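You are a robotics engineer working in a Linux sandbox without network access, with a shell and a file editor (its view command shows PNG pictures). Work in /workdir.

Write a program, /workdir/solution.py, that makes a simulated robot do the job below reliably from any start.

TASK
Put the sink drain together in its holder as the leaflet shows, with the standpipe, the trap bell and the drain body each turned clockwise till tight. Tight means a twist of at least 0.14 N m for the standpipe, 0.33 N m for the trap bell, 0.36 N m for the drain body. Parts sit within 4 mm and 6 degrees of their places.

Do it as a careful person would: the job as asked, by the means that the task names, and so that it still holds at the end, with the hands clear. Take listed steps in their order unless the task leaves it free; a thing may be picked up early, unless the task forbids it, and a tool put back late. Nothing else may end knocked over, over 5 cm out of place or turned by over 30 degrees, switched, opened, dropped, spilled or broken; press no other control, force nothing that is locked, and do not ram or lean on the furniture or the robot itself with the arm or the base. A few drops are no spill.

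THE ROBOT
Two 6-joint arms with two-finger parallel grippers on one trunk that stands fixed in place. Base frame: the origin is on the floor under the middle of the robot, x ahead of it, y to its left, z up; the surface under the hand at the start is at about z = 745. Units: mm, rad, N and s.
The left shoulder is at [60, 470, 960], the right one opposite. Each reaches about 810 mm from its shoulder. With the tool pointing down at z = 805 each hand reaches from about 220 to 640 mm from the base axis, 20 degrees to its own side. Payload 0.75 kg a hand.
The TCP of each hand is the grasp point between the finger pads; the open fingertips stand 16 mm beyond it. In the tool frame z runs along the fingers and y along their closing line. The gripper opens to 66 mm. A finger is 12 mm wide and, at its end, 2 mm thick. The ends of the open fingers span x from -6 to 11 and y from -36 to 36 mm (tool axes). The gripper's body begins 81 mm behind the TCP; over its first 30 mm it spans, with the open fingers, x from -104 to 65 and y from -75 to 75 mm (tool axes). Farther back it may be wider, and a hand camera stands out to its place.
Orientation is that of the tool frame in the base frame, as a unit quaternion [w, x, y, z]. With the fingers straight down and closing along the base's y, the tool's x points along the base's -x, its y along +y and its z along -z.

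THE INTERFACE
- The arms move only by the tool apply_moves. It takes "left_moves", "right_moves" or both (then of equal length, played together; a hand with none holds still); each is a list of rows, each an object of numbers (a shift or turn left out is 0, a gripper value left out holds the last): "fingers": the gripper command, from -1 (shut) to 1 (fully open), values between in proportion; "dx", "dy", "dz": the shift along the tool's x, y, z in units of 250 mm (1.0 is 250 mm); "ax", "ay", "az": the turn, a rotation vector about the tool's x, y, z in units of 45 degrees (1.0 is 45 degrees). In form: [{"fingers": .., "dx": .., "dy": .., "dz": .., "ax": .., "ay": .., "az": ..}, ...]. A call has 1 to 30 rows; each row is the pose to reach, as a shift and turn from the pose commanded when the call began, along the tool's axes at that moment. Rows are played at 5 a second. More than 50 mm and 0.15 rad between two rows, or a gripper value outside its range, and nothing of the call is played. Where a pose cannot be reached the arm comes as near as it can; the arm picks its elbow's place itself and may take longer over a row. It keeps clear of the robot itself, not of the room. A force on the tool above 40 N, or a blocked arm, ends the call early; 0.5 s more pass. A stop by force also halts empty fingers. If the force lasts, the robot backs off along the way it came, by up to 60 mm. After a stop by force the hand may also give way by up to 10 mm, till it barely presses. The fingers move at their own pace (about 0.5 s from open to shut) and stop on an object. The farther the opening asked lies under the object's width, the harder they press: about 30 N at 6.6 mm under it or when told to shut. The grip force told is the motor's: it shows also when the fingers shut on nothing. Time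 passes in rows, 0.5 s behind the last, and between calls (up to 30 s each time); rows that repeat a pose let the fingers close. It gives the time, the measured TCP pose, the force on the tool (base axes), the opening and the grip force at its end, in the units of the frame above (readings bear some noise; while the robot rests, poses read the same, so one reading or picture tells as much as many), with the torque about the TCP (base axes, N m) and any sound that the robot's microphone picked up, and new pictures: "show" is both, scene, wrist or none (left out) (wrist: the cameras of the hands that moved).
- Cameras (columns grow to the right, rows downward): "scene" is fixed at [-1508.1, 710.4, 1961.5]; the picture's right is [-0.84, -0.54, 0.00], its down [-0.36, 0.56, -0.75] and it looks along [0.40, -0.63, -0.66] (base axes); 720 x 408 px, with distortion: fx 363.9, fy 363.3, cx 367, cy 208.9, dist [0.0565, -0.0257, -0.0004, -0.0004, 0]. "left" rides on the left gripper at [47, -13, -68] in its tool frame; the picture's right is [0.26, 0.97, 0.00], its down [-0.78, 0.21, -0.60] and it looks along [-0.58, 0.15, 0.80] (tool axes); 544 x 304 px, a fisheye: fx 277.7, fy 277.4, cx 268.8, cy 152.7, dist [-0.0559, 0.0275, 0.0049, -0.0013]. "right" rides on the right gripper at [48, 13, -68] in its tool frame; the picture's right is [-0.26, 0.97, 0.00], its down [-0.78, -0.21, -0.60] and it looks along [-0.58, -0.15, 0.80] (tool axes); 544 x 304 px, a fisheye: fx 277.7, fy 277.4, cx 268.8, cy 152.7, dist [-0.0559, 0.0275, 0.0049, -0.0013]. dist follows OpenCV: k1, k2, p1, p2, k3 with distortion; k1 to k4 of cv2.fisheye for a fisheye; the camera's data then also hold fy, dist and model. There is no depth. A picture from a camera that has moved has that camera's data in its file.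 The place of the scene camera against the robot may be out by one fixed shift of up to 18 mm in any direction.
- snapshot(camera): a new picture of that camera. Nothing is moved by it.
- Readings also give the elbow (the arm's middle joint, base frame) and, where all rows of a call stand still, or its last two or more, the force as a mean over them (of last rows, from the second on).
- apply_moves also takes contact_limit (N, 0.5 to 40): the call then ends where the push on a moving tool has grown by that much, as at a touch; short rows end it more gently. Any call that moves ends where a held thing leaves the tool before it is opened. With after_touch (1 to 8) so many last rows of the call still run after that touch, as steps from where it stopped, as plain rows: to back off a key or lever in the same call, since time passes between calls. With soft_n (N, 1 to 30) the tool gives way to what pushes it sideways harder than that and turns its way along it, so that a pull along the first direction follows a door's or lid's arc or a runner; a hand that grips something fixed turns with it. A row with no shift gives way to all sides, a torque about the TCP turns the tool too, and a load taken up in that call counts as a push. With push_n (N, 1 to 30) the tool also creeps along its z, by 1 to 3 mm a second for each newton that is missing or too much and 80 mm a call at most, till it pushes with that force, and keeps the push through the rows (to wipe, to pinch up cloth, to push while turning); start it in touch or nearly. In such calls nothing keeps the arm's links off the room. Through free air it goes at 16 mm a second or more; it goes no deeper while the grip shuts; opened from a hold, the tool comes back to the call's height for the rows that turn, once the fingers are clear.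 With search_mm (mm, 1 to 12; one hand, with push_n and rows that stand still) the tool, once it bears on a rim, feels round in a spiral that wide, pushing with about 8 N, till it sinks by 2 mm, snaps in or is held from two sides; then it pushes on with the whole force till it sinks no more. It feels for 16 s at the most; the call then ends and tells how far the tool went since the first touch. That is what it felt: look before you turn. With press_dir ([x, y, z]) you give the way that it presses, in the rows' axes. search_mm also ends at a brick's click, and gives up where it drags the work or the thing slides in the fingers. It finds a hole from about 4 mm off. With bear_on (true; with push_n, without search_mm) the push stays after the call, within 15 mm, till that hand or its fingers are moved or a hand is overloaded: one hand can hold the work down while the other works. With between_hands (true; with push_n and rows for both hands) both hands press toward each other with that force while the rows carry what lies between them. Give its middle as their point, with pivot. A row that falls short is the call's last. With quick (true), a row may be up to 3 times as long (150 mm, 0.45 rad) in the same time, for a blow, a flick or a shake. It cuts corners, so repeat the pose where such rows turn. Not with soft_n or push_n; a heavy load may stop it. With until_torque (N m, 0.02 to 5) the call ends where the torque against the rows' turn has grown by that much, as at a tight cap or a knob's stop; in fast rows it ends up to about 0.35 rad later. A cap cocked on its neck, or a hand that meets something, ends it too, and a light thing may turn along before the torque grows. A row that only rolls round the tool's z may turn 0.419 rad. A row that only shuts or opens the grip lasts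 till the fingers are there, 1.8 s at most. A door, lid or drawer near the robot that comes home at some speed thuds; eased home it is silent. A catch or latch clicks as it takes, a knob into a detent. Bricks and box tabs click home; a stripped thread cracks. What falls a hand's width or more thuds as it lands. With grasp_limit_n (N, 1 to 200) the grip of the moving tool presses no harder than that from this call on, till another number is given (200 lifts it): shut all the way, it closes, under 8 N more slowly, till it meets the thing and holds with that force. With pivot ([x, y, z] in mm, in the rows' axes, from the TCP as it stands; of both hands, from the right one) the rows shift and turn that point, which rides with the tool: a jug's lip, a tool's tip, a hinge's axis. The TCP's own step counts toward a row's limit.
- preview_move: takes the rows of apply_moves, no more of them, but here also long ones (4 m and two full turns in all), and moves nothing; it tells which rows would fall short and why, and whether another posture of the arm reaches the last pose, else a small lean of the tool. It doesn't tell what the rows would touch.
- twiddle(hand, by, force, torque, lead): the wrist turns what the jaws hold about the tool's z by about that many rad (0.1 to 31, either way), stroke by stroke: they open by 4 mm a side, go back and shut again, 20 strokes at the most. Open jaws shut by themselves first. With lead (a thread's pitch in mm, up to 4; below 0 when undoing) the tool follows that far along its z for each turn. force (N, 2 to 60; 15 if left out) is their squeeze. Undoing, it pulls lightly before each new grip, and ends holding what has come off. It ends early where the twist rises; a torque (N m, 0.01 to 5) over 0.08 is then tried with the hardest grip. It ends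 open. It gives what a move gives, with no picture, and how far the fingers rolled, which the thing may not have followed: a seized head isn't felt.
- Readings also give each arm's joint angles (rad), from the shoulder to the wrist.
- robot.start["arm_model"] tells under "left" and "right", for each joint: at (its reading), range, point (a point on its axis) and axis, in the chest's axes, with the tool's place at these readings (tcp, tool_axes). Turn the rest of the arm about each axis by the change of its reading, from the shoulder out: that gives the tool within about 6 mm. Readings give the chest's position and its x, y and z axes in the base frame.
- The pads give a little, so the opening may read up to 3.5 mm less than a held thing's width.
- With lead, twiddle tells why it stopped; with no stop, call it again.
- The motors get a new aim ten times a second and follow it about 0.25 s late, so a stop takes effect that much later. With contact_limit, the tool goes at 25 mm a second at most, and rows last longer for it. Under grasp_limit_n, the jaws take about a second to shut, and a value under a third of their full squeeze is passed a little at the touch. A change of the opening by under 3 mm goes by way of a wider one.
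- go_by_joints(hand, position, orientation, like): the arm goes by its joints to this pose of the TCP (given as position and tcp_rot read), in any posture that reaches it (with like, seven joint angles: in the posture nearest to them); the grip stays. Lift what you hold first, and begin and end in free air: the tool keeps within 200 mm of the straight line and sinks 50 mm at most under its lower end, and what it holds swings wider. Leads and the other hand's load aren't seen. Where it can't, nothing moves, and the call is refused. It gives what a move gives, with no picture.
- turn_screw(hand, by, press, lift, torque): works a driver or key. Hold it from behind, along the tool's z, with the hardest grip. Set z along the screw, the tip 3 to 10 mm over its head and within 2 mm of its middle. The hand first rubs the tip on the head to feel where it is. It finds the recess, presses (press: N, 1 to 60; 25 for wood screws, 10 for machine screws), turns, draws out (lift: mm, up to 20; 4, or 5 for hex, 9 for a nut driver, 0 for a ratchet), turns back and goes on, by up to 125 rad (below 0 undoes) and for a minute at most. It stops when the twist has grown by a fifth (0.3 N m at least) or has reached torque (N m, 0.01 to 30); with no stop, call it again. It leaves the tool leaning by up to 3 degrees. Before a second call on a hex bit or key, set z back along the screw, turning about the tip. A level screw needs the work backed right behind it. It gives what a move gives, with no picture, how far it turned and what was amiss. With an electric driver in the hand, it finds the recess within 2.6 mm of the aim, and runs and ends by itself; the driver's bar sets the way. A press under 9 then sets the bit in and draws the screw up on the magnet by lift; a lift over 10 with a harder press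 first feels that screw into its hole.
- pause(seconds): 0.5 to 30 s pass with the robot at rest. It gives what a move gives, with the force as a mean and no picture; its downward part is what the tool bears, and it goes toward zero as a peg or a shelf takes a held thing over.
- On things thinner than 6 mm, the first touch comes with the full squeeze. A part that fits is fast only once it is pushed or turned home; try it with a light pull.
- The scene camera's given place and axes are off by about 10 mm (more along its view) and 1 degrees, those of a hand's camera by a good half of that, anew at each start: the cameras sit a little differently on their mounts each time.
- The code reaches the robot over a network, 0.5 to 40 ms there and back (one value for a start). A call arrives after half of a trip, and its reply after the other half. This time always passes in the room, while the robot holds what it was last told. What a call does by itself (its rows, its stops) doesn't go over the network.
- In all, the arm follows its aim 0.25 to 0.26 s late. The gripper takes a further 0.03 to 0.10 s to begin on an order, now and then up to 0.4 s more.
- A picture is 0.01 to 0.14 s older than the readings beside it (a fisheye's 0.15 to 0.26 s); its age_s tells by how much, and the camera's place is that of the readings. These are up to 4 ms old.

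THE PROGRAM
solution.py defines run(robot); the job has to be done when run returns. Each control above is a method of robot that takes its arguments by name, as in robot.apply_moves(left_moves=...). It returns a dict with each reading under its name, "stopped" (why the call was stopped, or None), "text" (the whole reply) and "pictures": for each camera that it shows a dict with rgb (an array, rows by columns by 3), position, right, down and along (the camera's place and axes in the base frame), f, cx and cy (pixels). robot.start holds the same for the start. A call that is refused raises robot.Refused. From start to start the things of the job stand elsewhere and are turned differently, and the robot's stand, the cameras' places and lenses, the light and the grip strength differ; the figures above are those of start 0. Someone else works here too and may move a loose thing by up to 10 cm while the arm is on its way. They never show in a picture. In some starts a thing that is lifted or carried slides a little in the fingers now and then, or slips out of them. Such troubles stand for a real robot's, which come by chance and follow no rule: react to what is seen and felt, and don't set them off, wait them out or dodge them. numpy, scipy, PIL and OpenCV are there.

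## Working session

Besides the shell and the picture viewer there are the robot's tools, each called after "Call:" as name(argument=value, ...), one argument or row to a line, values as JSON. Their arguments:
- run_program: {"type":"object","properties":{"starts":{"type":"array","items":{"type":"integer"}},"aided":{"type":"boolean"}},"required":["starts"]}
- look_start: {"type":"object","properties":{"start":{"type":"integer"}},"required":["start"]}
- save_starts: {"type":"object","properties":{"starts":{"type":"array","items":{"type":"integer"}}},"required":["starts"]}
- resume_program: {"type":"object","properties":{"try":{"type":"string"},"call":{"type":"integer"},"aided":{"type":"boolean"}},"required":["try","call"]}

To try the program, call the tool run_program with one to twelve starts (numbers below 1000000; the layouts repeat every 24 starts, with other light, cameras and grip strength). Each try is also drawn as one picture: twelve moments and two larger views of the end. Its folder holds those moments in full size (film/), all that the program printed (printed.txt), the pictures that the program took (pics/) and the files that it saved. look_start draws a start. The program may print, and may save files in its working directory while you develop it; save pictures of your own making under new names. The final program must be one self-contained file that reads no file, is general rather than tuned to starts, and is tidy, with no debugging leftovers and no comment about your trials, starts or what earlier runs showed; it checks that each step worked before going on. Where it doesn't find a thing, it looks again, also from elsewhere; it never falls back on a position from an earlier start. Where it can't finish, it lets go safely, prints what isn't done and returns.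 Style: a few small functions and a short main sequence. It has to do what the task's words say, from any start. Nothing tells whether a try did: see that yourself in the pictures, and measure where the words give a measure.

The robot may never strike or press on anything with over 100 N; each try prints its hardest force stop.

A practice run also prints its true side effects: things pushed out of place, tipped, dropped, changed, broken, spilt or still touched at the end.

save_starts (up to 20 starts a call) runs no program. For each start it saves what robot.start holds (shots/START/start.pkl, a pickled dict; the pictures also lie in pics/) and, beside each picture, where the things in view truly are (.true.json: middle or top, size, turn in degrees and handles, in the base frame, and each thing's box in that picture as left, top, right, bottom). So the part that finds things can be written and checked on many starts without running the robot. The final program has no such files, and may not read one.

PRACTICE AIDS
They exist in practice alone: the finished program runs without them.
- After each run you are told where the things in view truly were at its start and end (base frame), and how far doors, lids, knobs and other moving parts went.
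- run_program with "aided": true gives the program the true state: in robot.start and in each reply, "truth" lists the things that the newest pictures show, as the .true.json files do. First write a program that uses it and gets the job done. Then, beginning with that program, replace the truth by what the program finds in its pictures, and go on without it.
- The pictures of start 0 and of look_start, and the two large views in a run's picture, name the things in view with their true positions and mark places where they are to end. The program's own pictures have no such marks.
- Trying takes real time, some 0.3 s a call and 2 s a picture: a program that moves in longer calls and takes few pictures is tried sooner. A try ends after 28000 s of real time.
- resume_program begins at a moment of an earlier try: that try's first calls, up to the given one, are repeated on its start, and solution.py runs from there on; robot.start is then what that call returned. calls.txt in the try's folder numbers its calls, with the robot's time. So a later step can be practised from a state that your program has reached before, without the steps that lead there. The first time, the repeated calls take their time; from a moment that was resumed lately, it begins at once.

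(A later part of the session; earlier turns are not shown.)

View /workdir/v/a.png

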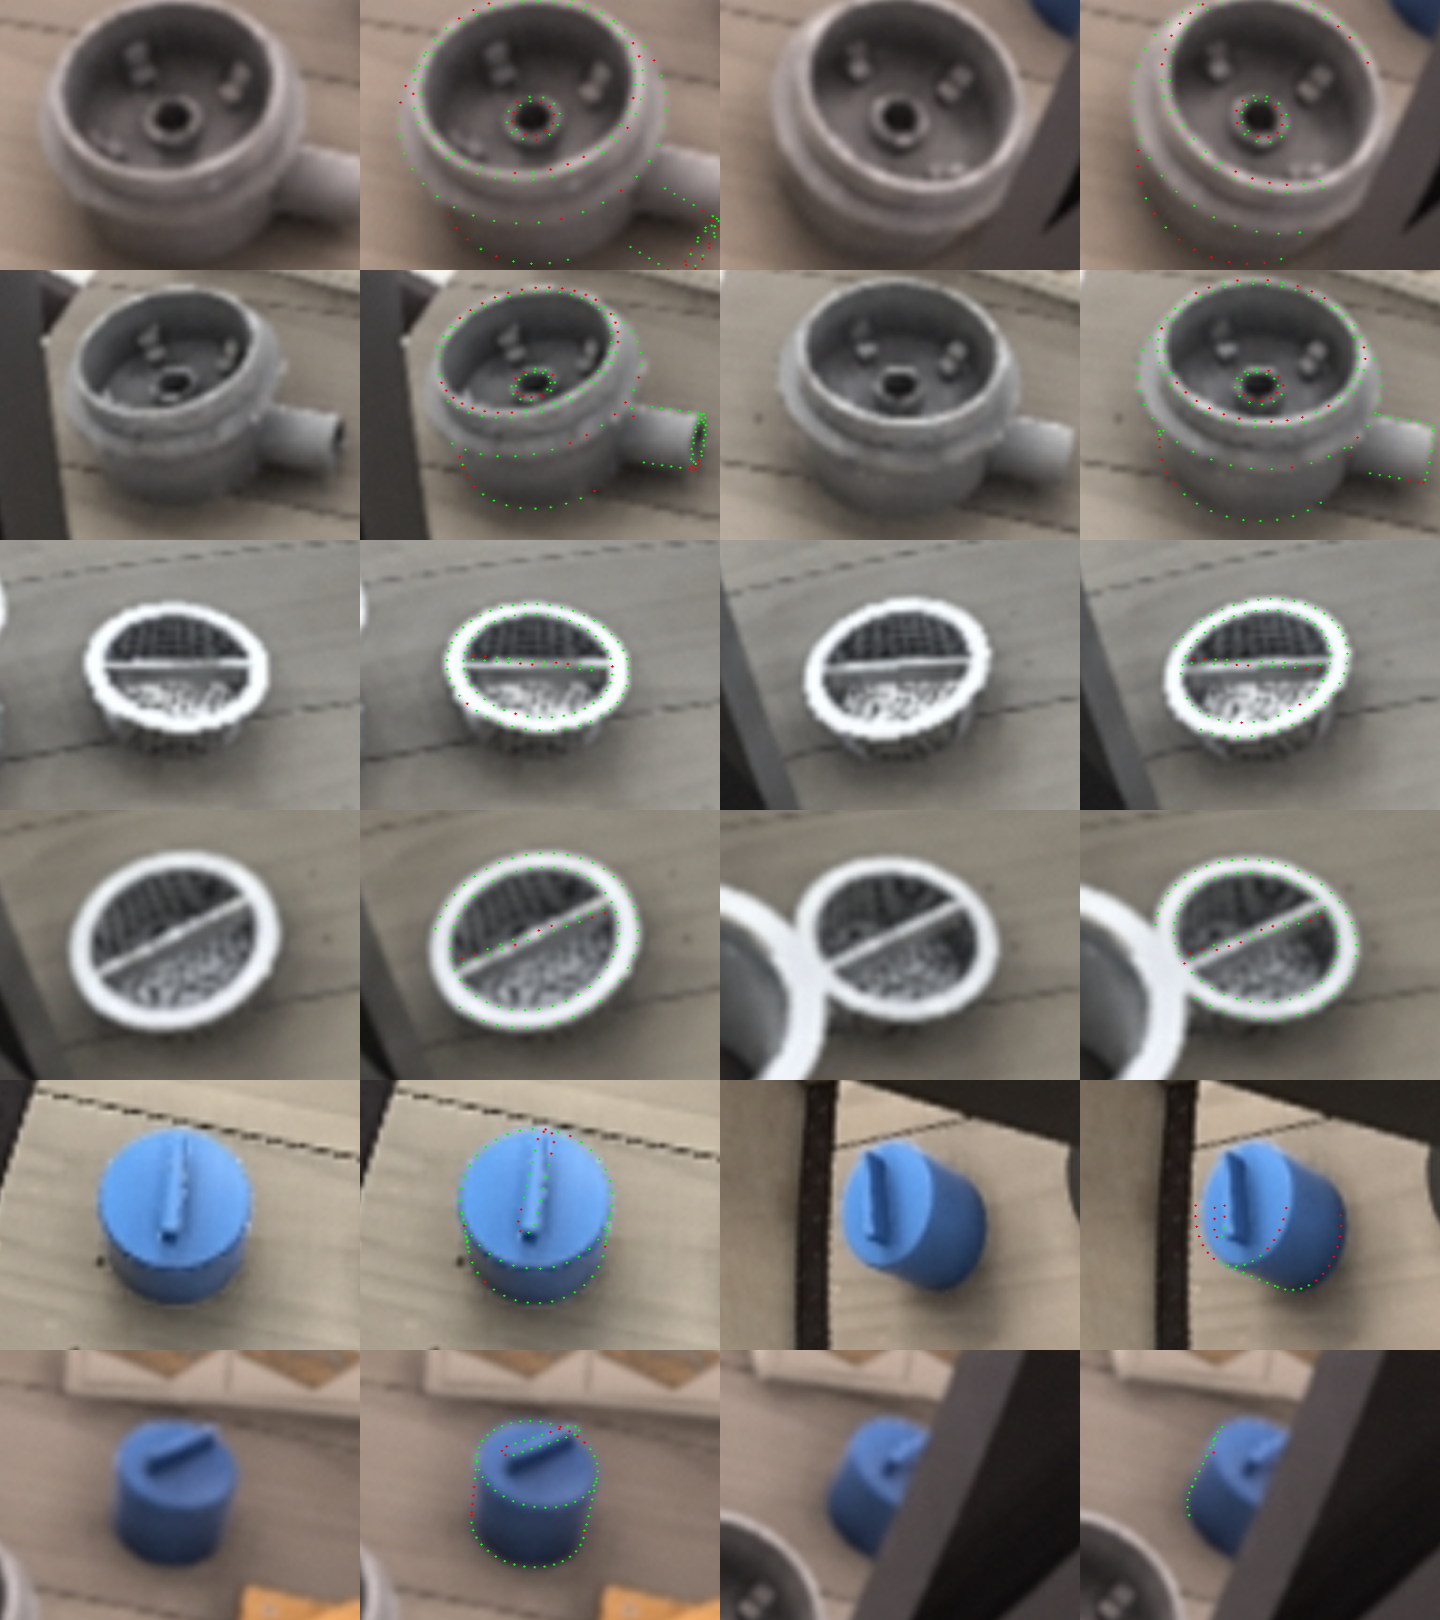

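```bash
cd /workdir; ls; ls src src_old; cat mk.sh; cat src/a_core.py
```

```text
cam.py
cov.py
det.py
dev.py
err1.py
err2.py
err3.py
exp.py
fing.py
fitted.pkl
keys.py
kin.py
lastpics.sh
lay.py
lib0.py
lib1.py
m.py
m1.py
m2.py
m3.py
m4.py
m5.py
met.pkl
met.py
met1.py
met2.pkl
met2.py
met3.pkl
met3.py
met4.pkl
mk.sh
mont.py
mv.py
pics
runs
shots
solution.py
src
src_old
start0
sv.py
t.py
v
src:
a_core.py
b_vision.py
c_calib.py
d_plan.py
y_dev.py
z_log.py

src_old:
a_core.py
b_vision.py
c_calib.py
d_plan.py
y_dev.py
z_log.py
#!/bin/bash
cd /workdir; cat src/[a-z]_*.py > dev.py; cat dev.py $1 > solution.py
if [ -n "$2" ]; then python3 -c "print('CKPT=%r'%open('$2','rb').read().hex())" >> solution.py; else echo "CKPT=None" >> solution.py; fi
python3 -c "import solution"
"""Assembles the sink drain in its holder with two soft arms, guided by the hand cameras.

Poses are 4 x 4 matrices in the base frame (mm, rad). A part's frame lies in the middle of its
underside, with z up and x along its spout or bar.
"""
from dataclasses import dataclass
from itertools import product

import cv2
import numpy as np
from numpy import radians as rad
from numpy.linalg import inv, norm
from scipy.optimize import least_squares
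from scipy.spatial.transform import Rotation

TABLE = 745.0


class Failure(Exception):
    """A step could not be done."""


# ---------------------------------------------------------------- geometry

def rot_z(a):
    return np.array([[np.cos(a), -np.sin(a), 0], [np.sin(a), np.cos(a), 0], [0, 0, 1]])


def rot_y(a):
    return np.array([[np.cos(a), 0, np.sin(a)], [0, 1, 0], [-np.sin(a), 0, np.cos(a)]])


def pose(R=np.eye(3), p=(0, 0, 0)):
    T = np.eye(4)
    T[:3, :3], T[:3, 3] = R, p
    return T


def shift(x=0, y=0, z=0):
    return pose(p=(x, y, z))


def spin(a):
    return pose(rot_z(a))


def from_vec(v):
    """The pose for a shift and a rotation vector."""
    return pose(cv2.Rodrigues(np.array(v[3:], float))[0], v[:3])


def to_vec(T):
    return np.r_[T[:3, 3], Rotation.from_matrix(T[:3, :3]).as_rotvec()]


def apply(T, points):
    return points @ T[:3, :3].T + T[:3, 3]


def wrap(a):
    return (a + np.pi) % (2 * np.pi) - np.pi


def yaw_of(T):
    return np.arctan2(T[1, 0], T[0, 0])


def tilt_of(T):
    return np.arccos(np.clip(T[2, 2], -1, 1))


def upright(T, z):
    """The pose stood up straight, at a height."""
    return pose(rot_z(yaw_of(T)), [*T[:2, 3], z])


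def leaning(heading, lean):
    """The tool's axes with the fingers down, leaning forward toward the heading."""
    return rot_z(heading) @ rot_y(np.pi - lean)


# ---------------------------------------------------------------- arms

class Linkage:
    """An arm's kinematics. Its errors: joint offsets, shoulder place, link lengths, camera mount."""
    SPREAD = np.r_[rad([.8, .6, .6, 2.5, 2.5, 3.5]), [1.5, 1.5, 2], [.7, .7, .7], [4.5, 4.5, 9], rad([.6, .6, .6])]

    def __init__(self, side, errors=np.zeros(18)):
        self.offsets, self.mount = errors[:6], from_vec(errors[12:])
        self.shoulder = [60, 470 if side == 'left' else -470, 960] + errors[6:9]
        self.upper, self.fore, self.hand = [300, 300, 199.7] + errors[9:12]

    def forward(self, q):
        q = q + self.offsets
        upper = rot_z(q[0]) @ rot_y(q[1])
        fore = upper @ rot_y(q[2])
        R = fore @ rot_z(q[3]) @ rot_y(q[4]) @ rot_z(q[5])
        return pose(R, self.shoulder + upper @ [60, 0, self.upper] + fore[:, 2] * self.fore + R[:, 2] * self.hand)

    def inverse(self, T, reach=602):
        """The joint angles for a tool pose, or None if it is out of reach."""
        wrist = T[:3, 3] - self.hand * T[:3, 2] - self.shoulder
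        if not 230 < norm(wrist) < reach:
            return None
        upper, crank = np.hypot(60, self.upper), np.arctan2(60, self.upper)
        bend = np.arccos(min(1, (wrist @ wrist - upper ** 2 - self.fore ** 2) / (2 * upper * self.fore)))
        rise = np.arctan2(norm(wrist[:2]), wrist[2]) - np.angle(upper + self.fore * np.exp(1j * bend))
        waist = np.arctan2(wrist[1], wrist[0])
        M = (rot_z(waist) @ rot_y(rise + bend)).T @ T[:3, :3]
        q = np.array([waist, rise - crank, bend + crank, np.arctan2(M[1, 2], M[0, 2]),
                      np.arccos(M[2, 2]), np.arctan2(M[2, 1], -M[2, 0])]) - self.offsets
        inside = q[1] < 1.15 and abs(q[3]) < 1.7 and .25 < q[4] < 2.1 and abs(q[5]) < 2.85
        return q if inside else None


class Arm:
    """One arm. It keeps track of its command and of how far beyond its goal each joint must be sent."""
    PLAY = np.array([2.5, 18, 6, 3, 3, 3]) * 1e-3  # half the slack that friction gives each joint
    SAG = np.array([0, 28, 6, 0, 0, 0]) * 1e-3
    LEVER = np.array([600, 600, 350, 200, 200, 60])

    def __init__(self, robot, side):
        self.robot, self.side = robot, side
        self.nominal = self.model = Linkage(side)
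        self.signs = np.array([-1, 1, 1, -1, 1, -1]) if side == 'left' else np.ones(6)
        self.read(robot.start)
        self.camera = inv(self.nominal.forward(self.q)) @ camera_pose(robot.start['pictures'][side])
        self.lead = np.array([-self.PLAY, self.PLAY]) - self.SAG
        self.way = np.zeros(6, int)
        self.reset()

    @property
    def tool(self):
        return self.model.forward(self.q)

    @property
    def aim(self):
        return self.model.forward(self.goal)

    def read(self, reply):
        """Takes in a reply; the joint readings are sharpened by the steadier reading of the tool's pose."""
        self.width, self.moment = reply[self.side + '_gripper_width'], np.array(reply[self.side + '_moment'])
        self.reply = reply
        q = np.delete(reply[self.side + '_joint angles'], 2) * self.signs
        turn = Rotation.from_quat(np.roll(reply[self.side + '_tcp_rot'], -1)).as_matrix()
        back = inv(pose(turn, reply[self.side + '_position']))
        miss = [to_vec(back @ self.nominal.forward(q + d)) / [.15, .15, .15, .001, .001, .001]
                for d in np.r_[np.zeros((1, 6)), np.eye(6) * .001]]
        J = (miss[1:] - miss[0]).T
        self.q = q - .001 * np.linalg.solve(J.T @ J + np.eye(6), J.T @ miss[0])

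    def reset(self):
        """Makes the command known again, by an absolute move to where the arm stands."""
        self.command = self.q + self.lead.mean(0)
        T = self.nominal.forward(self.command)
        self.read(self.robot.go_by_joints(
            hand=self.side, position=T[:3, 3].tolist(), like=np.insert(self.command * self.signs, 2, 0).tolist(),
            orientation=np.roll(Rotation.from_matrix(T[:3, :3]).as_quat(), 1).tolist()))
        self.goal, self.drifted = self.q, False

    def spaced(self, commands):
        """The commands, with more between them where a step would be too fast."""
        for a, b in zip([self.command, *commands], commands):
            way = [self.nominal.forward(q) for q in np.linspace(a, b, 2 + int(abs(b - a).max() / .15))]
            steps = [to_vec(inv(S) @ T) for S, T in zip(way, way[1:])]
            count = 1 + int(len(steps) * max(max(norm(v[:3]) / 30, norm(v[3:]) / .11) for v in steps))
            yield from np.linspace(a, b, count + 1)[1:]

    def send(self, commands, width=None, **options):
        """Plays joint commands as rows; tells whether all of them were played."""
        commands = list(self.spaced(commands))
        for first in range(0, len(commands), 30):
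            back, rows = inv(self.nominal.forward(self.command)), []
            for q in commands[first:first + 30]:
                step = to_vec(back @ self.nominal.forward(q)) / ([250] * 3 + [np.pi / 4] * 3)
                rows.append(dict(zip(('dx', 'dy', 'dz', 'ax', 'ay', 'az'), step.tolist())))
                if width is not None:
                    rows[-1]['fingers'] = min(1.0, width / 33 - 1)
            self.read(self.robot.apply_moves(**{self.side + '_moves': rows}, **options))
            self.command = q
            if self.reply['stopped'] or 'out of reach' in self.reply['text']:
                log('cut short', self.side, self.reply['stopped'], [k for k in self.reply['text'].split('\n') if 'reach' in k])
                self.command, self.goal, self.drifted = self.q, self.q, True
                return False
        return True

    def follow(self, goals, free=True, width=None, hold=2, **options):
        """Moves through joint goals, leading each joint by its friction. In free air it learns that lead."""
        before, commands = self.q, []
        for q in goals:
            step = (q - self.goal) * self.LEVER
            self.way = np.where(abs(step) > .2, step > 0, self.way)
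            commands.append(q + self.lead[self.way, range(6)])
            self.goal = np.where(abs(step) > .2, q, self.goal)
        rest = [self.goal + self.lead.mean(0)] if free else []  # with no load on their friction, joints don't creep
        done = self.send(commands + commands[-1:] * hold + rest, width, **options)
        if done and free:
            self.learn(commands[-1] - self.q, abs(self.q - before))
            self.goal = self.q
        return done

    def learn(self, lead, moved):
        """Notes how far the command led each joint at the end of a move."""
        sign, now, back = 2 * self.way - 1, (self.way, range(6)), (1 - self.way, range(6))
        self.lead[now] = np.where((moved > .0015) | ((lead - self.lead[now]) * sign > 0), lead, self.lead[now])
        self.lead[back] = np.where(moved > .06, lead - 1.7 * self.PLAY * sign, self.lead[back])
        self.lead = np.clip(self.lead, -self.SAG - 2 * self.PLAY - .008, -self.SAG + 2 * self.PLAY + .008)

    def solve(self, T):
        q = self.model.inverse(T, 604.5)
        if q is None:
            raise Failure(f'the {self.side} arm cannot reach {T[:3, 3].round()}')
        return q

    def swing(self, T, **options):
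        """Goes to a pose with all joints turning evenly."""
        return self.follow([self.solve(T)], **options)

    def line(self, T, step=12, **options):
        """Goes to a pose in a straight line, by so many mm a row."""
        start = self.aim
        v = to_vec(inv(start) @ T)
        count = int(max(norm(v[:3]) / step, norm(v[3:]) / .08)) + 1
        return self.follow([self.solve(start @ from_vec(v * (k + 1) / count)) for k in range(count)], **options)

    def orbit(self, centre, angle, sink=0.0, **options):
        """Turns the hand about the vertical through a point, sinking on the way."""
        start, parts = self.aim, np.linspace(0, 1, int(abs(angle) / .08) + 2)[1:]
        way = [shift(*centre) @ spin(angle * f) @ shift(*-centre) @ shift(z=-sink * f) @ start for f in parts]
        return self.follow([self.solve(T) for T in way], **options)

    def settle(self, T, tolerance=.8):
        """Corrects the command in free air till the tool stands at the pose."""
        for _ in range(6):
            miss = to_vec(inv(T) @ self.tool)
            if norm(miss[:3]) < tolerance and norm(miss[3:]) < .012 * tolerance:
                break
            self.swing(T)

    def fingers(self, width, **options):
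        self.send([self.command] * 3, width, **options)

    def look(self):
        self.send([self.command], show='wrist')
        return View(self, self.reply['pictures'][self.side])
```

```bash
cd /workdir; cat src/b_vision.py
```

```text
# ---------------------------------------------------------------- shapes

def arc(r, z, count=40, gap=0.0):
    """Points and tangents of a level circle that leaves a gap about its x axis."""
    a = gap + (2 * np.pi - 2 * gap) * (np.arange(count) + .5) / count
    return np.c_[r * np.cos(a), r * np.sin(a), z + 0 * a, -np.sin(a), np.cos(a), 0 * a]


def line(a, b, count=8):
    a, b = np.array(a, float), np.array(b, float)
    return np.c_[a + np.outer((np.arange(count) + .5) / count, b - a), np.tile((b - a) / norm(b - a), (count, 1))]


def flanks(r, low, high, eye, count=7):
    """The two outlines of an upright cylinder."""
    toward, half = np.arctan2(eye[1], eye[0]), np.arccos(min(1, r / norm(eye[:2])))
    return np.vstack([line([r * np.cos(a), r * np.sin(a), low], [r * np.cos(a), r * np.sin(a), high], count)
                      for a in (toward - half, toward + half)])


def disc(r, low, high, eye, count=40):
    """The outline of a thin disc; of a hole in it, with low and high swapped."""
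    edge = arc(r, high, count)
    edge[edge[:, :2] @ eye[:2] > r * r, 2] = low
    return edge


def holder_edges(eye):
    corners = np.array([(78, 68), (-78, 68), (-78, -68), (78, -68)])
    sides = list(zip(corners, np.roll(corners, 1, 0)))
    return ([line([*a, 10.7], [*b, 10.7], 16) for a, b in sides]
            + [line([*a, 0], [*b, 0], 12) for a, b in sides if (a + b) @ (2 * eye[:2] - a - b) > 6000]
            + [line([47, y, 33.5], [59, y, 33.5], 3) for y in (-14.6, 14.6)]
            + [arc(62, 33.5, 48, .3), arc(48, 33.5, 40, .4), arc(62, 10.7, 32, .4), arc(48, 11, 24, .5),
               flanks(62, 11, 33, eye, 3)])


def spout_edges(eye):
    eye = np.roll(eye, -1) - [0, 14, 0]
    end = arc(14, 82, 16)
    facing = [end, arc(11, 82, 12)] if eye[2] > 82 else [end[end[:, :2] @ eye[:2] > 196]]
    return [np.vstack([flanks(14, 54, 82, eye, 6), *facing])[:, [2, 0, 1, 5, 3, 4]] + [0, 0, 14, 0, 0, 0]]


def cup_edges(eye):
    return [arc(45, 66), arc(42, 66), arc(54.2, 50), arc(10.9, 41, 12), arc(8.6, 41, 12), arc(45.8, 0, 30, .6),
            flanks(45.8, 2, 46, eye), *spout_edges(eye)]


def pipe_edges(eye):
    return [arc(16.3, 44, 24), arc(12.2, 44, 20), arc(16.2, 0, 24), flanks(16.2, 0, 44, eye)]


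def fin_edges(eye):
    return [line([-19, y, 58], [19, y, 58]) for y in (-3, 3)] + [line([x, -3, 58], [x, 3, 58], 2) for x in (-20, 20)]


def bell_edges(eye):
    return [arc(28.4, 43.3, 36), arc(28.4, 0, 36), flanks(28.4, 0, 43, eye), *fin_edges(eye)]


def rest_edges(eye):
    return [line([-60, y, 0], [60, y, 0], 14) for y in (-33, -23, 23, 33)]


def gasket_edges(eye):
    return [disc(54.3, 0, 5, eye, 48), disc(46.9, 5, 0, eye, 48)]


def body_edges(eye):
    return [arc(60, 95, 48), arc(48.4, 95), arc(54.9, 0), arc(54.9, 14.6, 30), flanks(46.2, 20, 80, eye, 10)]


def bar_edges(eye):
    return [line([-36, y, 36], [36, y, 36], 12) for y in (-1.5, 1.5)]


def basket_edges(eye):
    return [arc(46.1, 36, 44), arc(37.7, 36), *bar_edges(eye)]


def guard_edges(eye):
    return [disc(45.3, 0, 7.3, eye, 56), arc(9.3, 27, 12)]


# ---------------------------------------------------------------- the things of the job

@dataclass
class Grip:
    """Where the fingers pinch a part."""
    radius: float  # from its axis
    height: float
    along: float  # the pinched spot's place on the fingers, beyond the TCP
    width: float  # what the opening then reads
    opening: float  # before and after
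    lean: float = 45  # the most that the hand may lean, in degrees
    headings: tuple = range(0, 360, 10)  # of the hand against the part's x, in degrees


@dataclass(eq=False)
class Thing:
    name: str
    bulk: list  # cylinders that hold it, as (radius, top)
    tubes: list = ()  # its solid, as (inner radius, outer radius, bottom, top)
    edges: callable = None  # the edges that an eye in the thing's frame may see
    face: tuple = None  # a ring on top that stands out: colour weights, inner and outer radius, height
    grip: Grip = None
    base: 'Thing' = None  # what it goes into
    levels: tuple = None  # its height over the table: clear of all, just over the fit, set in, turned tight
    key: callable = None  # the edges that tell how it is turned
    period: float = np.pi  # of that turn
    slack: float = np.pi  # by how much it may be turned otherwise than its goal
    pose: np.ndarray = None

    def hides(self, points, eye, margin=-.5):
        """Which points it hides from the eye, all in its own frame."""
        ray, hidden = eye - points, np.zeros(len(points), bool)
        nearest = -(points[:, :2] * ray[:, :2]).sum(1) / (ray[:, :2] ** 2).sum(1)
        for inner, outer, low, high in self.tubes:
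            ends = np.sort(np.clip(([[low + .3], [high - .3]] - points[:, 2]) / ray[:, 2], 0, 1), 0)
            r = [norm(points[:, :2] + t[:, None] * ray[:, :2], axis=1) for t in (*ends, np.clip(nearest, *ends))]
            hidden |= (ends[1] > ends[0]) & (r[2] < outer + margin) & (np.maximum(r[0], r[1]) > inner - margin)
        return hidden


PALE, DARK, RED, BLUE = (.33, .33, .33), (-.33, -.33, -.33), (1, -1, 0), (-1, 0, 1)
BETWEEN_RAILS = [h for h in range(0, 360, 10) if h % 180 not in (40, 50, 60, 70, 110, 120, 130, 140)]

HOLDER = Thing('holder', [(62, 34), (100, 11)], [(48, 62, 10, 33.5)], holder_edges)
REST = Thing('gasket rest', [(70, 12)])
CUP = Thing('trap cup', [(54, 66), (82, 28)], [(42, 45.5, 0, 66), (42, 54.2, 46, 50), (0, 43, 0, 30)], cup_edges,
            (PALE, 42, 45, 66), Grip(43.5, 61, 9, 2.6, 22), HOLDER, (48, 39, 12, 12), spout_edges, 2 * np.pi, 0)
PIPE = Thing('standpipe', [(17, 44)], [(0, 16.2, 0, 44)], pipe_edges,
             (PALE, 12.2, 16.3, 44), Grip(0, 35, 5, 31, 50, 40), CUP, (88, 58, 48, 42))
BELL = Thing('trap bell', [(29, 58)], [(0, 28.4, 0, 43.3), (0, 12, 43, 56)], bell_edges,
             (BLUE, 0, 28.4, 43.3), Grip(0, 36, 8, 57, 66), CUP, (96, 66, 54, 52), fin_edges, slack=rad(20))
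GASKET = Thing('gasket', [(55, 5)], [(47, 54.3, 0, 5)], gasket_edges,
               (RED, 47, 54.3, 5), Grip(50.6, 4, 12, 6.4, 20, 50, BETWEEN_RAILS), CUP, (120, 81, 62, 62), rest_edges)
BODY = Thing('drain body', [(60, 95)], [(48.4, 60, 92, 95), (44, 46.2, 0, 92), (0, 54.9, 0, 14.6)], body_edges,
             (PALE, 48.4, 60, 95), Grip(54, 93, 8, 12, 30), CUP, (120, 84, 69, 67))
BASKET = Thing('strainer basket', [(46, 36)], [(0, 38, 0, 34)], basket_edges,
               (PALE, 37.7, 46.1, 36), Grip(0, 29, 7, 1.9, 22, 35, (0, 180)), BODY, (172, 134, 114, 114), bar_edges,
               slack=0)
GUARD = Thing('splash guard', [(46, 8), (10, 27)], [(0, 9.3, 7, 27), (0, 45, 0, 7)], guard_edges,
              (DARK, 0, 45.3, 7.3), Grip(0, 20, 9, 18.4, 40), BODY, (174, 168, 150, 150))
FIN = Grip(0, 54, 9, 4.8, 30)
PARTS = [CUP, PIPE, BELL, GASKET, BODY, BASKET, GUARD]


def known(*but):
    """The things whose places are known, but for some."""
    return [thing for thing in (HOLDER, REST, *PARTS) if thing.pose is not None and thing not in but]


# ---------------------------------------------------------------- seeing

FINGER = np.array([(x, y, z) for z, back, front, thick in ((16.5, -3, 9, 2.5), (-42, -12, 25, 22), (-56, -15, 33, 30))
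                   for x in (back, front) for y in (0, thick)])


def camera_pose(picture):
    axes = np.array([picture['right'], picture['down'], picture['along']]).T
    return pose(Rotation.from_matrix(axes).as_matrix(), picture['position'])


def sample(image, pixels):
    values = np.zeros(0)
    if len(pixels):
        values = cv2.remap(image, pixels.astype(np.float32).reshape(len(pixels), -1, 2), None, cv2.INTER_LINEAR)
    return values.reshape(pixels.shape[:-1] + image.shape[2:])


class View:
    """A hand camera's picture, with the posture that it was taken in."""

    def __init__(self, arm, picture):
        self.arm, self.q, self.lens = arm, arm.q, picture
        self.image = picture['rgb'].astype(np.float32)
        self.slopes = [cv2.Sobel(cv2.GaussianBlur(self.image, (0, 0), 1.5), -1, *order) / 8 for order in ((1, 0), (0, 1))]
        self.camera = arm.tool @ arm.camera @ arm.model.mount
        self.free = np.zeros(self.image.shape[:2], np.uint8)
        self.free[3:-3, 22:-22] = 1
        self.cover(arm.tool, arm.width)

    def cover(self, tool, width):
        """Marks where the fingers of a hand block the picture."""
        for side in (1, -1):
            corners = apply(tool, (FINGER + [0, width / 2, 0]) * [1, side, 1])
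            points = np.linspace(corners[:, None], corners[None], 6).reshape(-1, 3)
            hull = cv2.convexHull(self.project(points).astype(np.int32))
            cv2.fillConvexPoly(self.free, hull, 0)
            cv2.polylines(self.free, [hull], True, 0, 8 if self.arm.model is not self.arm.nominal else 36)

    def project(self, points):
        p, lens = apply(inv(self.camera), points), self.lens
        r = np.hypot(p[..., 0], p[..., 1]) + 1e-9
        angle = np.arctan2(r, p[..., 2])
        scale = angle * np.polyval([*lens['dist'][::-1], 1], angle ** 2) / r
        return p[..., :2] * scale[..., None] * [lens['f'], lens['fy']] + [lens['cx'], lens['cy']]

    def sees(self, pixels):
        return sample(self.free, pixels) > 0

    def outline(self, thing, T, shape=None):
        """The thing's edge points that are in sight: in its frame, in the picture, and their normals there."""
        eye = (inv(T) @ self.camera)[:3, 3]
        edges = np.vstack((shape or thing.edges)(eye))
        edges = edges[~thing.hides(edges[:, :3], eye)]
        for other in known(thing):
            back = inv(other.pose)
            edges = edges[~other.hides(apply(back @ T, edges[:, :3]), (back @ self.camera)[:3, 3], 1.5)]
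        edges = edges[self.sees(self.project(apply(T, edges[:, :3])))]
        pixels = self.project(apply(T, edges[:, :3]))
        along = self.project(apply(T, edges[:, :3] + .1 * edges[:, 3:])) - pixels
        return edges[:, :3], pixels, along[:, ::-1] * [1, -1] / (norm(along, axis=1)[:, None] + 1e-9)

    def snap(self, pixels, normals, span):
        """The best edge within a span along each normal: its offset and how clear it is (0 to 1)."""
        s = np.arange(-span - 1, span + 1.1, .5)
        across = normals[:, None, None, ::-1] * [1, -1] * np.array([-1.5, 0, 1.5])[:, None]
        colours = sample(self.image, pixels[:, None, None] + s[:, None, None] * normals[:, None, None] + across).mean(2)
        g = norm(colours[:, 2:] - colours[:, :-2], axis=2)
        peaks = (g[:, 1:-1] >= g[:, 2:]) & (g[:, 1:-1] > g[:, :-2])
        best = (peaks * np.sqrt(g[:, 1:-1]) * np.exp(-(s[2:-2] / span) ** 2)).argmax(1)
        a, b, c = (g[np.arange(len(g)), best + k] for k in range(3))
        offset = s[best + 2] + np.clip(.25 * (a - c) / np.minimum(a - 2 * b + c, -1e-6), -.5, .5)
        return offset, np.clip((b - 1.5) / 6, 0, 1) * peaks.any(1)

    def agreement(self, pixels, normals):
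        """How well the picture's edges run along the given ones at each pixel (-1 to 1)."""
        gx, gy = (sample(slope, pixels) for slope in self.slopes)
        nx, ny = normals[..., :1], normals[..., 1:]
        on, off = norm(gx * nx + gy * ny, axis=-1), norm(gy * nx - gx * ny, axis=-1)
        return (on - 1.5 * off) / (on + 1.5 * off + 3.5) * self.sees(pixels)


@dataclass
class Fit:
    pose: np.ndarray
    information: np.ndarray  # of a small shift and turn in the thing's frame
    quality: float  # the share of its visible outline that lies on edges
    count: int

    @property
    def good(self):
        return self.count > 20 and self.quality > .55


def fit(thing, T, views, spread, spans=(6, 4, 3, 2, 2)):
    """Pulls a thing's outline onto the pictures' edges, starting at a pose that is off by about the spread."""
    start, prior, small = T, np.diag(1 / np.square(spread)), np.array([.1, .1, .1, .001, .001, .001])
    for span in spans:
        rows = [np.zeros((0, 8))]
        for view in views:
            points, pixels, normals = view.outline(thing, T)
            J = [((view.project(apply(T @ from_vec(v), points)) - pixels) * normals).sum(1) for v in np.diag(small)]
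            rows.append(np.c_[np.transpose(J) / small, *view.snap(pixels, normals, span)])
        rows = np.vstack(rows)
        J, offset, clear, step = rows[:, :6], rows[:, 6], rows[:, 7], np.zeros(6)
        for scale in (.7, .5, .35):
            weight = clear / (1 + ((offset - J @ step) / (scale * span)) ** 2) ** 2
            information = J.T * weight @ J
            step = np.linalg.solve(information + prior, J.T * weight @ offset - prior @ to_vec(inv(start) @ T))
        T = T @ from_vec(step)
    return Fit(T, information, (clear * (abs(offset - J @ step) < .9)).sum() / max(len(J), 1), len(J))


def best_turn(part, T, views, turns):
    """The pose turned about its axis so that the part's spout, fin or bar agrees best with the pictures."""
    def score(turn):
        marks = np.concatenate([view.agreement(*view.outline(part, T @ spin(turn), part.key)[1:]) for view in views])
        return marks.sum() / (len(marks) + 12)
    return T @ spin(max(turns, key=score)) if part.key else T


def face_spots(part, views, level, count=3):
    """The places over the table, best first, where the pictures show a ring like the part's face."""
    tint, inner, outer, height = part.face
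    grid = HOLDER.pose[:3, 3] + np.moveaxis(np.mgrid[-300:330:2, -520:480:2, 0:1][..., 0], 0, -1) + [0, 0, level]
    k = np.mgrid[-66:67:2, -66:67:2]
    r = np.hypot(*k) + 1e-6
    ring = sum(sign * np.exp(-((r - R) / 1.5) ** 2) / R for sign, R in ((1, inner), (-1, outer)) if R)
    ring, total, seen = ring / abs(ring).sum(), 0, .6
    for view in views:
        pixels = view.project(grid + [0, 0, height])
        free = cv2.erode(view.sees(pixels).astype(np.float32), np.ones((3, 3)))
        slope = np.array(np.gradient(cv2.GaussianBlur(sample(np.log(view.image + 12) @ tint, pixels), (0, 0), .6)))
        slope *= free / (norm(slope, axis=0) + .06)
        total += sum(cv2.filter2D(slope[i], -1, ring * k[i] / r) for i in (0, 1))
        seen += cv2.filter2D(free, -1, abs(ring))
    score, spots = (total / seen).ravel(), grid.reshape(-1, 3)
    score[norm(spots - HOLDER.pose[:3, 3], axis=1) < 70] = 0
    for _ in range(count):
        best = score.argmax()
        yield score[best], spots[best]
        score[norm(spots - spots[best], axis=1) < 25] = 0


def search(part, views):
    """The pose of a part that stands loose, or None if the pictures don't show it."""
    levels = (0, REST.bulk[0][1]) if part is GASKET else (0,)
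    spots = [spot for level in levels for spot in face_spots(part, views, level)]
    for score, spot in sorted(spots, key=lambda item: -item[0]):
        T = best_turn(part, shift(*spot), views, np.arange(0, part.period, rad(3)))
        found = fit(part, T, views, [4, 4, .5, .002, .002, .04])
        log('  search', part.name, score, found.quality, found.count, found.pose[:3, 3], np.degrees(yaw_of(found.pose)))
        if score > .2 and found.good:
            return upright(found.pose, spot[2])
    return None
```

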